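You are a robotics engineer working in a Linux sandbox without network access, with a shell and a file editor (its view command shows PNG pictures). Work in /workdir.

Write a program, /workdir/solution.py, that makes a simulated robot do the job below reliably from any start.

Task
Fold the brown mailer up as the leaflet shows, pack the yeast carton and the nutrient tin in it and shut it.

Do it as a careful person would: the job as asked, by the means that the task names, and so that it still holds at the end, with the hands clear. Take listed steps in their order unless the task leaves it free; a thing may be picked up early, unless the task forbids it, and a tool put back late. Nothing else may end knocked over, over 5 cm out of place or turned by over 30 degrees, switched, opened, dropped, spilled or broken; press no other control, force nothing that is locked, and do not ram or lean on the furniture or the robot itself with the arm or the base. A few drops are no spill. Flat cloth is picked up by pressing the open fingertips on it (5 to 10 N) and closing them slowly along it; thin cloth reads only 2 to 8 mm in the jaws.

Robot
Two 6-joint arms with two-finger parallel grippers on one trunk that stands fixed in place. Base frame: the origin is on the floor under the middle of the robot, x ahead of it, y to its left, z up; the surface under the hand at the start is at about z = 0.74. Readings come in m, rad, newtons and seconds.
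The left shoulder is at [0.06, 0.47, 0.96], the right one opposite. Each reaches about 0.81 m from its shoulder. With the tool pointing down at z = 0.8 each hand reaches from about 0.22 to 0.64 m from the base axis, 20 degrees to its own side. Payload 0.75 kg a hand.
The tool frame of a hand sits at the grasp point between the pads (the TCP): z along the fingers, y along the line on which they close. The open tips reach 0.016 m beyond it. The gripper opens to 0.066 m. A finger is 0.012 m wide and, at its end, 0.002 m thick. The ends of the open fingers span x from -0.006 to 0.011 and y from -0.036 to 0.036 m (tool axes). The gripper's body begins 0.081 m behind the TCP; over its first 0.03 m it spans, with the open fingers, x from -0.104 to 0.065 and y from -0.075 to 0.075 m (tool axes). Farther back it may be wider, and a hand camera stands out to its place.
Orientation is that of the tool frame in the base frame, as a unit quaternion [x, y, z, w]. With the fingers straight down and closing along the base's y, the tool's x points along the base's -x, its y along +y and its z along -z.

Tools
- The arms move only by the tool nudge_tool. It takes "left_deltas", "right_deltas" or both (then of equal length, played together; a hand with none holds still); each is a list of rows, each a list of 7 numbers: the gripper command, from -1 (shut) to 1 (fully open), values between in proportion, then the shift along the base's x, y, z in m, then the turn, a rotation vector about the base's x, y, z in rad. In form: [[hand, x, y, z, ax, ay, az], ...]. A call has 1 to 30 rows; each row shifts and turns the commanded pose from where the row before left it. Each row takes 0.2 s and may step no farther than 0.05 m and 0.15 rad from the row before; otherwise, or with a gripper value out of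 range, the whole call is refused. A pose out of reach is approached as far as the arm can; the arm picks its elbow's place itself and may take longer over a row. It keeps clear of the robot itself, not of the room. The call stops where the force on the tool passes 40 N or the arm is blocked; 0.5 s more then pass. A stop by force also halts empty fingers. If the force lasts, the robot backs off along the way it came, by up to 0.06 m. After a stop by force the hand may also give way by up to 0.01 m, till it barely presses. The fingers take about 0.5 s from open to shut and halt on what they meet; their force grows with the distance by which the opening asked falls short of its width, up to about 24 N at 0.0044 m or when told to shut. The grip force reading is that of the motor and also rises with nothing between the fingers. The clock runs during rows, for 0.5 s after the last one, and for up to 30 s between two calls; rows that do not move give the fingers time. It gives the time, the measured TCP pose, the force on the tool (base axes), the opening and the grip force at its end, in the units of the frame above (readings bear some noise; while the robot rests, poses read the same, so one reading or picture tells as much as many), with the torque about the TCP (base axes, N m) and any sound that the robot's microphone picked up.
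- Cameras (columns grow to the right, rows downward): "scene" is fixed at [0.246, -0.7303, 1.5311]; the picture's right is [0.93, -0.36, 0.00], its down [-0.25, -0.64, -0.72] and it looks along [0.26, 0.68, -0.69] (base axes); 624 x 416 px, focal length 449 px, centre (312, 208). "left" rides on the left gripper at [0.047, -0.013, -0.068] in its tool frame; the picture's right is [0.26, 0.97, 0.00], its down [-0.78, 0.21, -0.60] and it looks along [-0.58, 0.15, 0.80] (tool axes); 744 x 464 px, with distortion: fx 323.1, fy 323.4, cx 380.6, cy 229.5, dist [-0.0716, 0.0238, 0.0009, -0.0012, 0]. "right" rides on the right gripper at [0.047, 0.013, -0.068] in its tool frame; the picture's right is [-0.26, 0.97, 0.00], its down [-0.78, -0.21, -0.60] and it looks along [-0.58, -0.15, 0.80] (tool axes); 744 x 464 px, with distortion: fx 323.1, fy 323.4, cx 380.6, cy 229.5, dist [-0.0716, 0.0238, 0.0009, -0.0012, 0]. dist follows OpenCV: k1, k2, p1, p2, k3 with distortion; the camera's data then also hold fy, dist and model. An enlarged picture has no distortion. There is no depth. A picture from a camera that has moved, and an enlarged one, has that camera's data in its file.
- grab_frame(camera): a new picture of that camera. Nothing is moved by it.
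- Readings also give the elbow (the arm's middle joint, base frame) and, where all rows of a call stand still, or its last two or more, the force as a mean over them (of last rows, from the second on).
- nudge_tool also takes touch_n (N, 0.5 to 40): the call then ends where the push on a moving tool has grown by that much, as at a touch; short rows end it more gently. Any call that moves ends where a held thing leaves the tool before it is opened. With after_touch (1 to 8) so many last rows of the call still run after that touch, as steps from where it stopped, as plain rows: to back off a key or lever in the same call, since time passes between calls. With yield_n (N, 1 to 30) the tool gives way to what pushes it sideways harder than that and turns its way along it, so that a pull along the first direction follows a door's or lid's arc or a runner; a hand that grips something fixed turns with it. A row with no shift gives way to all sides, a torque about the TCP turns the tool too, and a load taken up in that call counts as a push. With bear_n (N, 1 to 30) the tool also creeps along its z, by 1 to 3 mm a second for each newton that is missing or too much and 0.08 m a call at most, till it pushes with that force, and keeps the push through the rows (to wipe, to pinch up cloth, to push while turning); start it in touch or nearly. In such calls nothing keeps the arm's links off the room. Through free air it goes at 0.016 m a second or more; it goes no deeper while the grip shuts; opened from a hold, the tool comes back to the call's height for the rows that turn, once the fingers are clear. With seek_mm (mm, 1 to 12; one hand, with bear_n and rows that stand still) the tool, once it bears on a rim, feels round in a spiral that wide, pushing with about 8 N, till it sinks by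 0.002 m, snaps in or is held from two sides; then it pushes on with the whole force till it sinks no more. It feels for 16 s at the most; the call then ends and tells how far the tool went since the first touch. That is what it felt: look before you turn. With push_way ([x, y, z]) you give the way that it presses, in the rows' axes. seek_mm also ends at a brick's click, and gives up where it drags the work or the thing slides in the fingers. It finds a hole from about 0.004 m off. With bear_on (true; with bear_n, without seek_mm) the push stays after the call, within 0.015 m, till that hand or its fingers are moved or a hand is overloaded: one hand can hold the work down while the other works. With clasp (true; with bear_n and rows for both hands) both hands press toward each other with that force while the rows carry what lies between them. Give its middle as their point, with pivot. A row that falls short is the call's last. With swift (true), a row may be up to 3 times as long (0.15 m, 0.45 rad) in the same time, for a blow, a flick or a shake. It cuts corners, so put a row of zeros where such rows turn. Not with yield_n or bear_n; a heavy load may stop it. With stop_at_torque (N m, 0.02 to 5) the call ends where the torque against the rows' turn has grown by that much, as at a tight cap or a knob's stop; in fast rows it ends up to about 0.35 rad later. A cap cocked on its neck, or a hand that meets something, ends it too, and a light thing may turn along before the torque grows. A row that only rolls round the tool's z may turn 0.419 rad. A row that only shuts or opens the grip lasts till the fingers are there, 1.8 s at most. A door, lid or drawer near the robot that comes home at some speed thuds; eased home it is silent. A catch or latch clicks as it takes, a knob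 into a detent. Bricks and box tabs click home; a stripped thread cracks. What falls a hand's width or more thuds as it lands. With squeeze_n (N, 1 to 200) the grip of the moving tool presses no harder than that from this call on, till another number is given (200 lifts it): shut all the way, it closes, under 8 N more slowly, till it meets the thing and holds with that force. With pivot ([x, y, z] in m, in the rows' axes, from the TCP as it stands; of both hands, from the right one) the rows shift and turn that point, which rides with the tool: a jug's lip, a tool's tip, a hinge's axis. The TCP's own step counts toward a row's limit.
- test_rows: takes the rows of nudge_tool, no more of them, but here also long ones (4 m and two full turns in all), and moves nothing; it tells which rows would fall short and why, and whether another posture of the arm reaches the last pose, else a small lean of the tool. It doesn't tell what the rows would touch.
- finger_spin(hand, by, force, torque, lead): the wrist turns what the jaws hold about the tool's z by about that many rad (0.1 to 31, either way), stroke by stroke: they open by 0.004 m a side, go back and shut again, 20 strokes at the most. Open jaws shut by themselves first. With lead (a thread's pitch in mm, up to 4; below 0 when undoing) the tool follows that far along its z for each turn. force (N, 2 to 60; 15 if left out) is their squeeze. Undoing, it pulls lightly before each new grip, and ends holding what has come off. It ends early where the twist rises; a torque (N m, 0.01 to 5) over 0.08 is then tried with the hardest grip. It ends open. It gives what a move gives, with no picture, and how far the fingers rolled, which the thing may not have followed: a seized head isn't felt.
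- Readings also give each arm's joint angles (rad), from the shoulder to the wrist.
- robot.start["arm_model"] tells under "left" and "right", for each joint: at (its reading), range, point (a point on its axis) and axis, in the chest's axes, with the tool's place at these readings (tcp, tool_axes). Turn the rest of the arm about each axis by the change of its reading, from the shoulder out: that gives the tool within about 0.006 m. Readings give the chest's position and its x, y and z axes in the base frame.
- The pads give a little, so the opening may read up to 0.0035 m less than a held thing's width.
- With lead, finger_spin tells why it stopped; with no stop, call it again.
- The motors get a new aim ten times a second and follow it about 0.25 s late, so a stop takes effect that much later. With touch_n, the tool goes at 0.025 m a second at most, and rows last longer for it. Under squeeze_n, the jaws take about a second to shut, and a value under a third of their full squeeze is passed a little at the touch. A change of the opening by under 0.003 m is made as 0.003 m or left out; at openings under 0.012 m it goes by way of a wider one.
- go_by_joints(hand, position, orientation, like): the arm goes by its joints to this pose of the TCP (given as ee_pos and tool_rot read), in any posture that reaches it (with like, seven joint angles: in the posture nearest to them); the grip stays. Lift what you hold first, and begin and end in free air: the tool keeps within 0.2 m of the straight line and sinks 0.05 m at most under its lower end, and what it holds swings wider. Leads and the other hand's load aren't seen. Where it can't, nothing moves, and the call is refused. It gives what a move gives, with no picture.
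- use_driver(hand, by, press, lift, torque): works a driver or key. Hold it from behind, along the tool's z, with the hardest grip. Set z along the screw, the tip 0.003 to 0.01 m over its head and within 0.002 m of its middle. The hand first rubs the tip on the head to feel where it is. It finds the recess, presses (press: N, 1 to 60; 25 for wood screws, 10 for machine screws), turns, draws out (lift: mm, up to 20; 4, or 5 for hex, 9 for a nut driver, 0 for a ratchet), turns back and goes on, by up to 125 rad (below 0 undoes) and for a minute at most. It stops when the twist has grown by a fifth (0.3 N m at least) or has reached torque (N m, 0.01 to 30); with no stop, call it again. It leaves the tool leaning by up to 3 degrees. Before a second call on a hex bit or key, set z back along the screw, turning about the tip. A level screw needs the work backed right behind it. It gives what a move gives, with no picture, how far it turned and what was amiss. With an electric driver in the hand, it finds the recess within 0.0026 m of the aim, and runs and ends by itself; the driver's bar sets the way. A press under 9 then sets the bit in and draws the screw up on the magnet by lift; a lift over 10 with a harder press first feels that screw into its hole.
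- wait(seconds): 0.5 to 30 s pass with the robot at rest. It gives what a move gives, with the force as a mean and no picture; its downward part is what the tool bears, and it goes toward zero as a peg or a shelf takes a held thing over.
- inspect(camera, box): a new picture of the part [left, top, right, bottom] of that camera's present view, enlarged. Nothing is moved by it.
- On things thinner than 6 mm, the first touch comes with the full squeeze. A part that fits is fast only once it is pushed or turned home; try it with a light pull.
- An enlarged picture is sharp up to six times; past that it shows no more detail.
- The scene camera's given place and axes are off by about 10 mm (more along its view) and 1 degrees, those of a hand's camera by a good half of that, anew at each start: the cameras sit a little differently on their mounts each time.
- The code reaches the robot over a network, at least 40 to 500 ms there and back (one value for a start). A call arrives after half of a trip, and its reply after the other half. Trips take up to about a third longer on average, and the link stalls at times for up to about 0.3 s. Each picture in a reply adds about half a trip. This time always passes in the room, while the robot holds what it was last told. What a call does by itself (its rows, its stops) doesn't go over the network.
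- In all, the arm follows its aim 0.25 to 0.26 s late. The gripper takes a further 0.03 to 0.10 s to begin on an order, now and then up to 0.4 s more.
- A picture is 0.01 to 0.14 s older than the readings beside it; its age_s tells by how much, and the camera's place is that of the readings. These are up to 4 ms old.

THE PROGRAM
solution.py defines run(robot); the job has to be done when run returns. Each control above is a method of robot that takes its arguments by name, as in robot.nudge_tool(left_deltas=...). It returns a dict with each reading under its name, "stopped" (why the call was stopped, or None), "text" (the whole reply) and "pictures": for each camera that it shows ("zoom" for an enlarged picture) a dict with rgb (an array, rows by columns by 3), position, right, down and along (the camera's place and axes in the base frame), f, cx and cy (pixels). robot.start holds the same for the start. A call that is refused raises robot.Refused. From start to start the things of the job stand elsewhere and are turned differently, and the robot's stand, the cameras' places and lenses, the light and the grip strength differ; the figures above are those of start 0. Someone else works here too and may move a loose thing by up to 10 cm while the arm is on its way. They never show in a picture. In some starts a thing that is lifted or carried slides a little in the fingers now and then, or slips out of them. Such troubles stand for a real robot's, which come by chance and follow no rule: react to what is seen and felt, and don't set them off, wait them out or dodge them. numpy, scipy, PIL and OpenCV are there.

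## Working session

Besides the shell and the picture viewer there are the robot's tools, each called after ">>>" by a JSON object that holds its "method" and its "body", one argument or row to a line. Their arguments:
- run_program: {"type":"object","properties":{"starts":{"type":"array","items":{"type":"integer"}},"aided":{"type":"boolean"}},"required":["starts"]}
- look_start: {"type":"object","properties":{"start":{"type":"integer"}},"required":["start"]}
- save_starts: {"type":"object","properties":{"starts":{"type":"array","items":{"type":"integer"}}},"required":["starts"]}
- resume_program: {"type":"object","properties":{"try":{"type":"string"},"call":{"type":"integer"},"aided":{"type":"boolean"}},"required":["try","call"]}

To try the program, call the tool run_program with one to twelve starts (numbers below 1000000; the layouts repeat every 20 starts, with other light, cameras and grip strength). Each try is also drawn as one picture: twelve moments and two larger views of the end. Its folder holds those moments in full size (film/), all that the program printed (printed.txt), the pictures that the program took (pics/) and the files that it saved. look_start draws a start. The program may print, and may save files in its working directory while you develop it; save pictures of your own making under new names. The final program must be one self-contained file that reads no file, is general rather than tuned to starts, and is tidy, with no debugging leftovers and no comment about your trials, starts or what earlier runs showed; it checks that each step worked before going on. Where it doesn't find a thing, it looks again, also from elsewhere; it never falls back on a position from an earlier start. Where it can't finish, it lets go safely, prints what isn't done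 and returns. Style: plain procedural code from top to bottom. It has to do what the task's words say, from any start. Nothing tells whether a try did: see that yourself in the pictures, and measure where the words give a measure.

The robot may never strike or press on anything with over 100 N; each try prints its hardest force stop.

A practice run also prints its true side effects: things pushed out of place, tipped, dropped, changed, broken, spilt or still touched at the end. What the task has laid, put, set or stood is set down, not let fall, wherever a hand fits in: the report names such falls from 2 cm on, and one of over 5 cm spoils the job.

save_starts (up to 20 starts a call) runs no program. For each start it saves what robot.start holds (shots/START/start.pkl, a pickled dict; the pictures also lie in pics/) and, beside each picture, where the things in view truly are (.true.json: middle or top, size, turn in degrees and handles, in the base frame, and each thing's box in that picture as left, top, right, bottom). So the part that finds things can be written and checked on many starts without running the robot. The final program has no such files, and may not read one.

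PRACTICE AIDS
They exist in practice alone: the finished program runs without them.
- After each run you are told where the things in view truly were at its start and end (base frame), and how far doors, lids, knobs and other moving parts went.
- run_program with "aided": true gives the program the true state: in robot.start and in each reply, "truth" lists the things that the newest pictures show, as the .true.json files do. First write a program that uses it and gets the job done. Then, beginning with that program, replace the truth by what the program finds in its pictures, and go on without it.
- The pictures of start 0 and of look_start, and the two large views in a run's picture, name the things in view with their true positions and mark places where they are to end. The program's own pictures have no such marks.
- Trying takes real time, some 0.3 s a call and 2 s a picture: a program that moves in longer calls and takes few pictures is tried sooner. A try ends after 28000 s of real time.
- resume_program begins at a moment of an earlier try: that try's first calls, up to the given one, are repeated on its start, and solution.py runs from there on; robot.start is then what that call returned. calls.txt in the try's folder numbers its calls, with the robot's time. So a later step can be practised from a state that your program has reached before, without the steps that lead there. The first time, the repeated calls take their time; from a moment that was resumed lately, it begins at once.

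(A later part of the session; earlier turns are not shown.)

View /workdir/runs/074_start161/film.png

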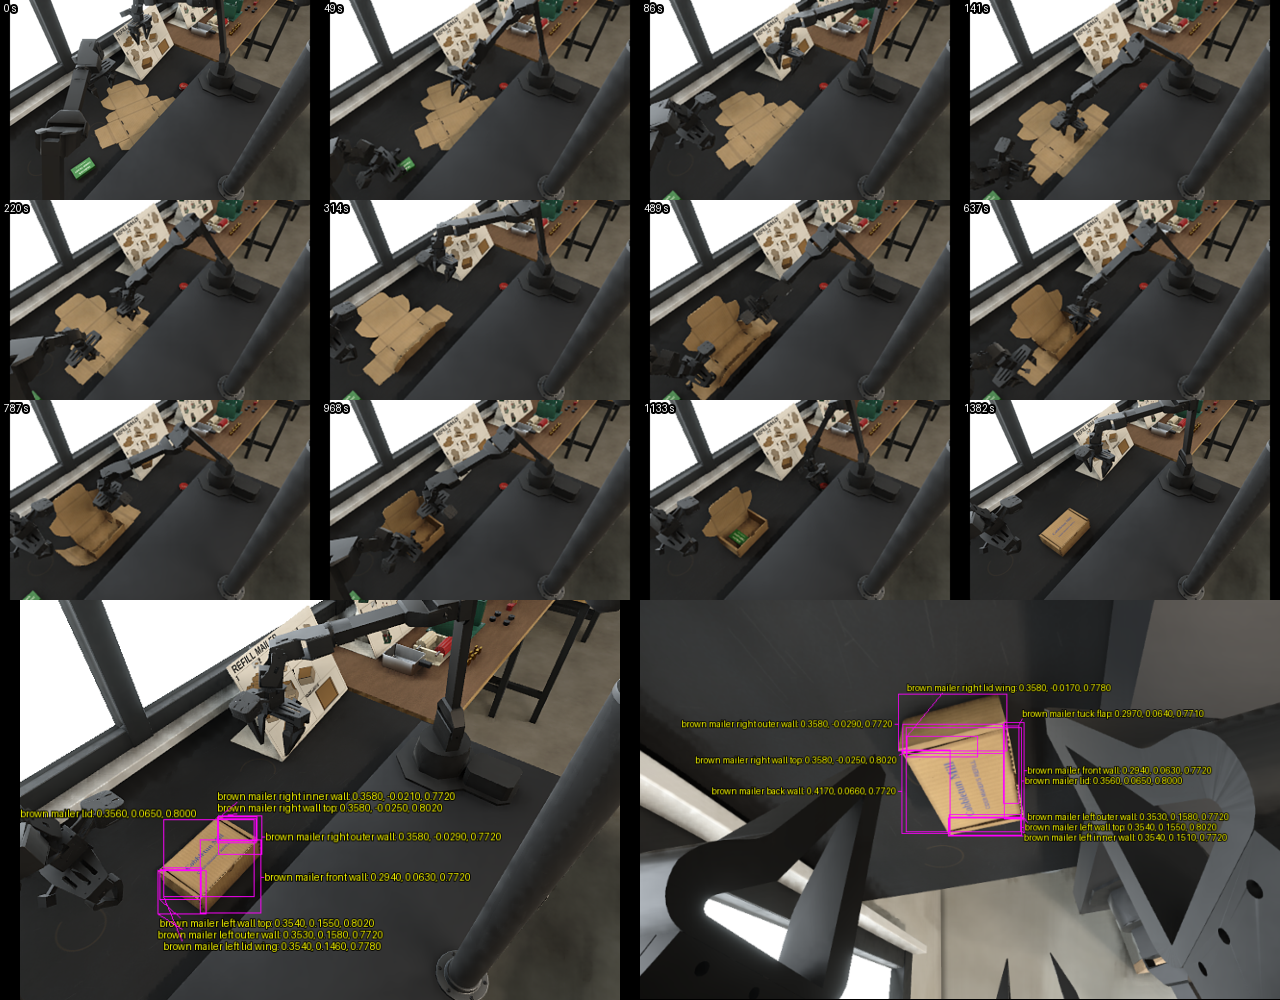

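```bash
cd /workdir && for d in runs/074_*; do echo $d $(ls $d); cat $d/printed.txt; done; python3 -c "
import cv2;print(cv2.imread('runs/074_start161/film.png').shape)"
```

```text
runs/074_start161 calls.txt film.png printed.txt solution.py
Drawing back, as the mailer has been moved.
Drawing back, as the yeast carton is not in the hand.
The mailer is folded, packed and shut.
runs/074_start162 calls.txt film.png printed.txt solution.py
The mailer is folded, packed and shut.
runs/074_start163 calls.txt film.png printed.txt solution.py
Drawing back, as the nutrient tin is not in the hand.
The mailer is folded, packed and shut.
runs/074_start164 calls.txt film.png printed.txt solution.py
The mailer is folded, packed and shut.
runs/074_start165 calls.txt film.png printed.txt solution.py
Drawing back, as the yeast carton is not in the hand.
The mailer is folded, packed and shut.
runs/074_start166 calls.txt film.png printed.txt solution.py
The mailer is folded, packed and shut.
runs/074_start167 calls.txt film.png printed.txt solution.py
The mailer is folded, packed and shut.
runs/074_start168 calls.txt film.png printed.txt solution.py
The mailer is folded, packed and shut.
runs/074_start169 calls.txt film.png printed.txt solution.py
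Drawing back, as the side fell back flat.
The mailer is folded, packed and shut.
runs/074_start170 calls.txt film.png printed.txt solution.py
Drawing back, as the load slipped out of the hand.
The mailer is folded, packed and shut.
(1000, 1280, 3)
```

```bash
cd /workdir && python3 -c "
import cv2,glob,numpy as np
ims=[]
for d in sorted(glob.glob('runs/074_*')):
    im=cv2.imread(d+'/film.png')
    f=im[400:600,640:1280].copy()
    cv2.putText(f,d.split('start')[1],(250,190),0,.7,(0,255,255),2);ims.append(f)
cv2.imwrite('v/s074a.png',np.vstack([np.hstack(ims[i:i+2]) for i in range(0,10,2)]))
ims=[]
for d in sorted(glob.glob('runs/074_*'))[1:]:
    im=cv2.imread(d+'/film.png')
    f=im[600:1000,20:620].copy()
    cv2.putText(f,d.split('start')[1],(530,390),0,.7,(0,255,255),2);ims.append(f)
cv2.imwrite('v/s074b.png',np.vstack([np.hstack(ims[i:i+3]) for i in range(0,9,3)]))
"
python3 -m py_compile solution.py && grep -nE "open\(|imread|imwrite|pickle|truth|np\.load|np\.save" solution.py; grep -n "^import\|^from" solution.py; grep -n "print(" solution.py; grep -niE "stop|force" runs/074_start161/calls.txt | head; head -5 runs/074_start161/calls.txt
```

```text
10:import re
11:from contextlib import suppress
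12:from copy import copy
13:from types import SimpleNamespace
15:import cv2
16:import numpy as np
17:from scipy.optimize import least_squares
18:from scipy.spatial.transform import Rotation
798:        print(f"Drawing back, as {trouble}.")
1701:        print("The mailer is folded, packed and shut.")
1704:        print(f"Not done: {', '.join(open_steps)} ({trouble}).")
1 2.6 s go_by_joints
2 4.2 s go_by_joints
3 5.8 s nudge_tool
4 5.8 s grab_frame
5 6.0 s grab_frame
```

View /workdir/v/s074a.png

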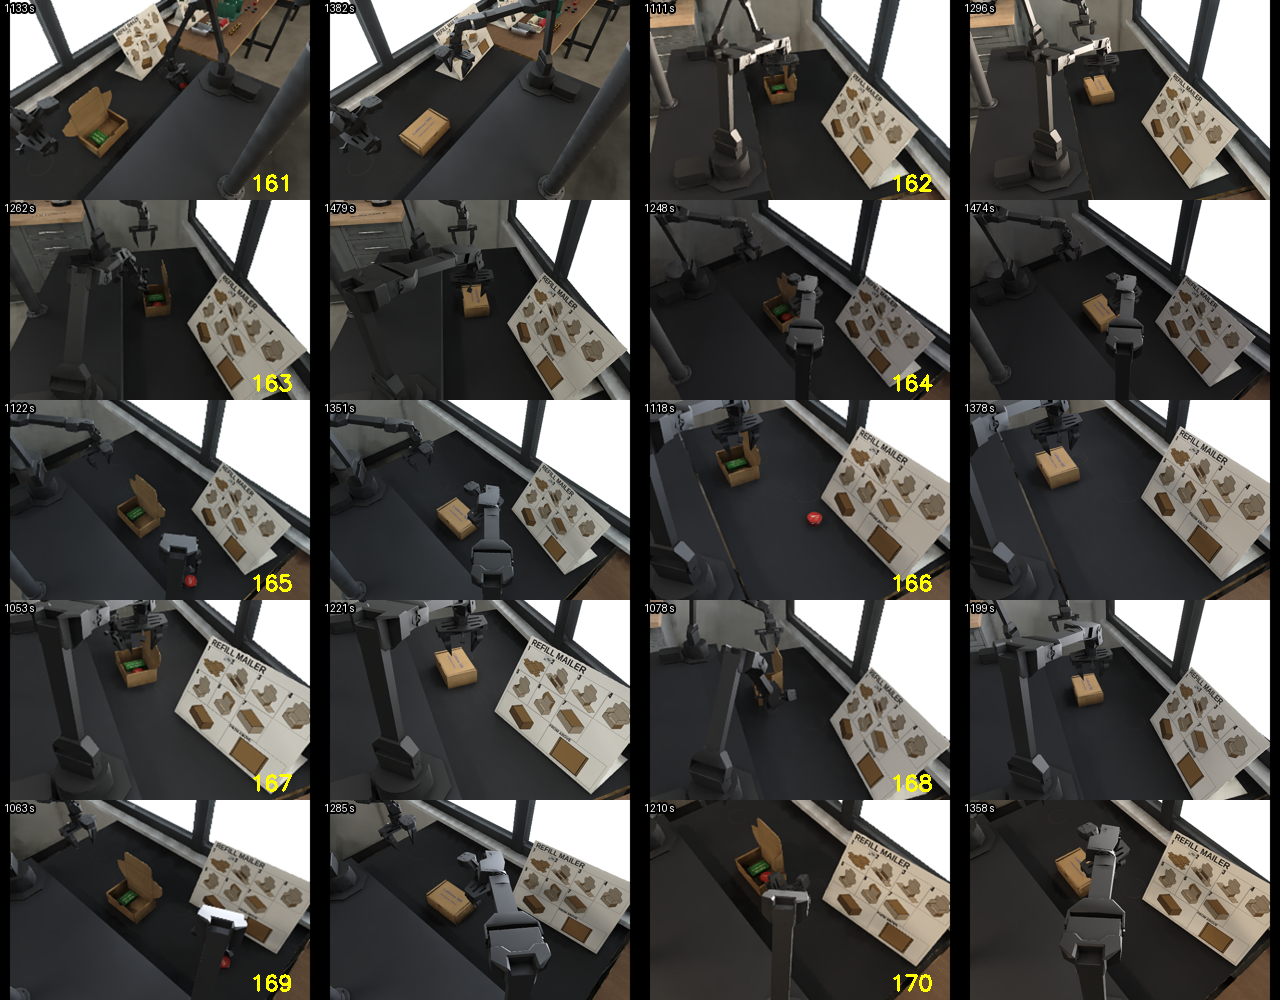

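View /workdir/v/s074b.png

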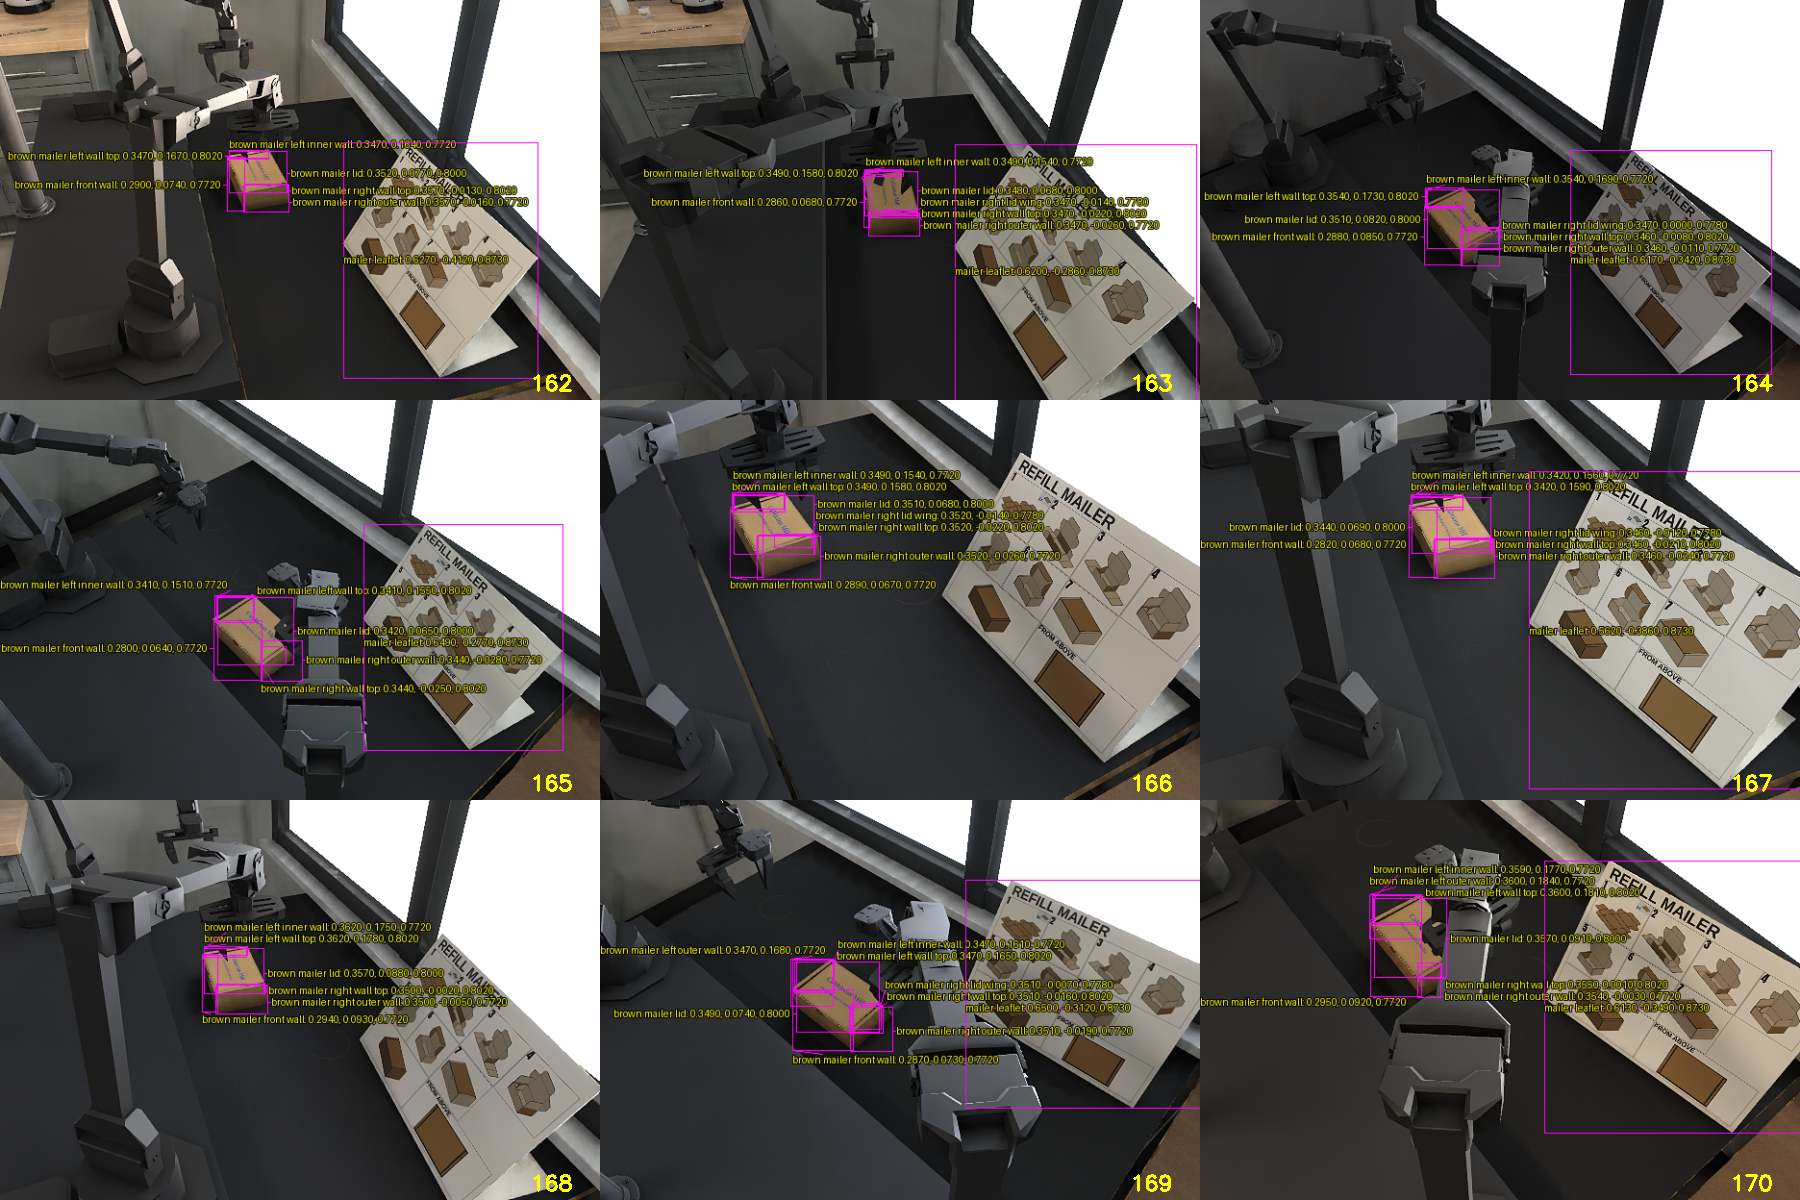

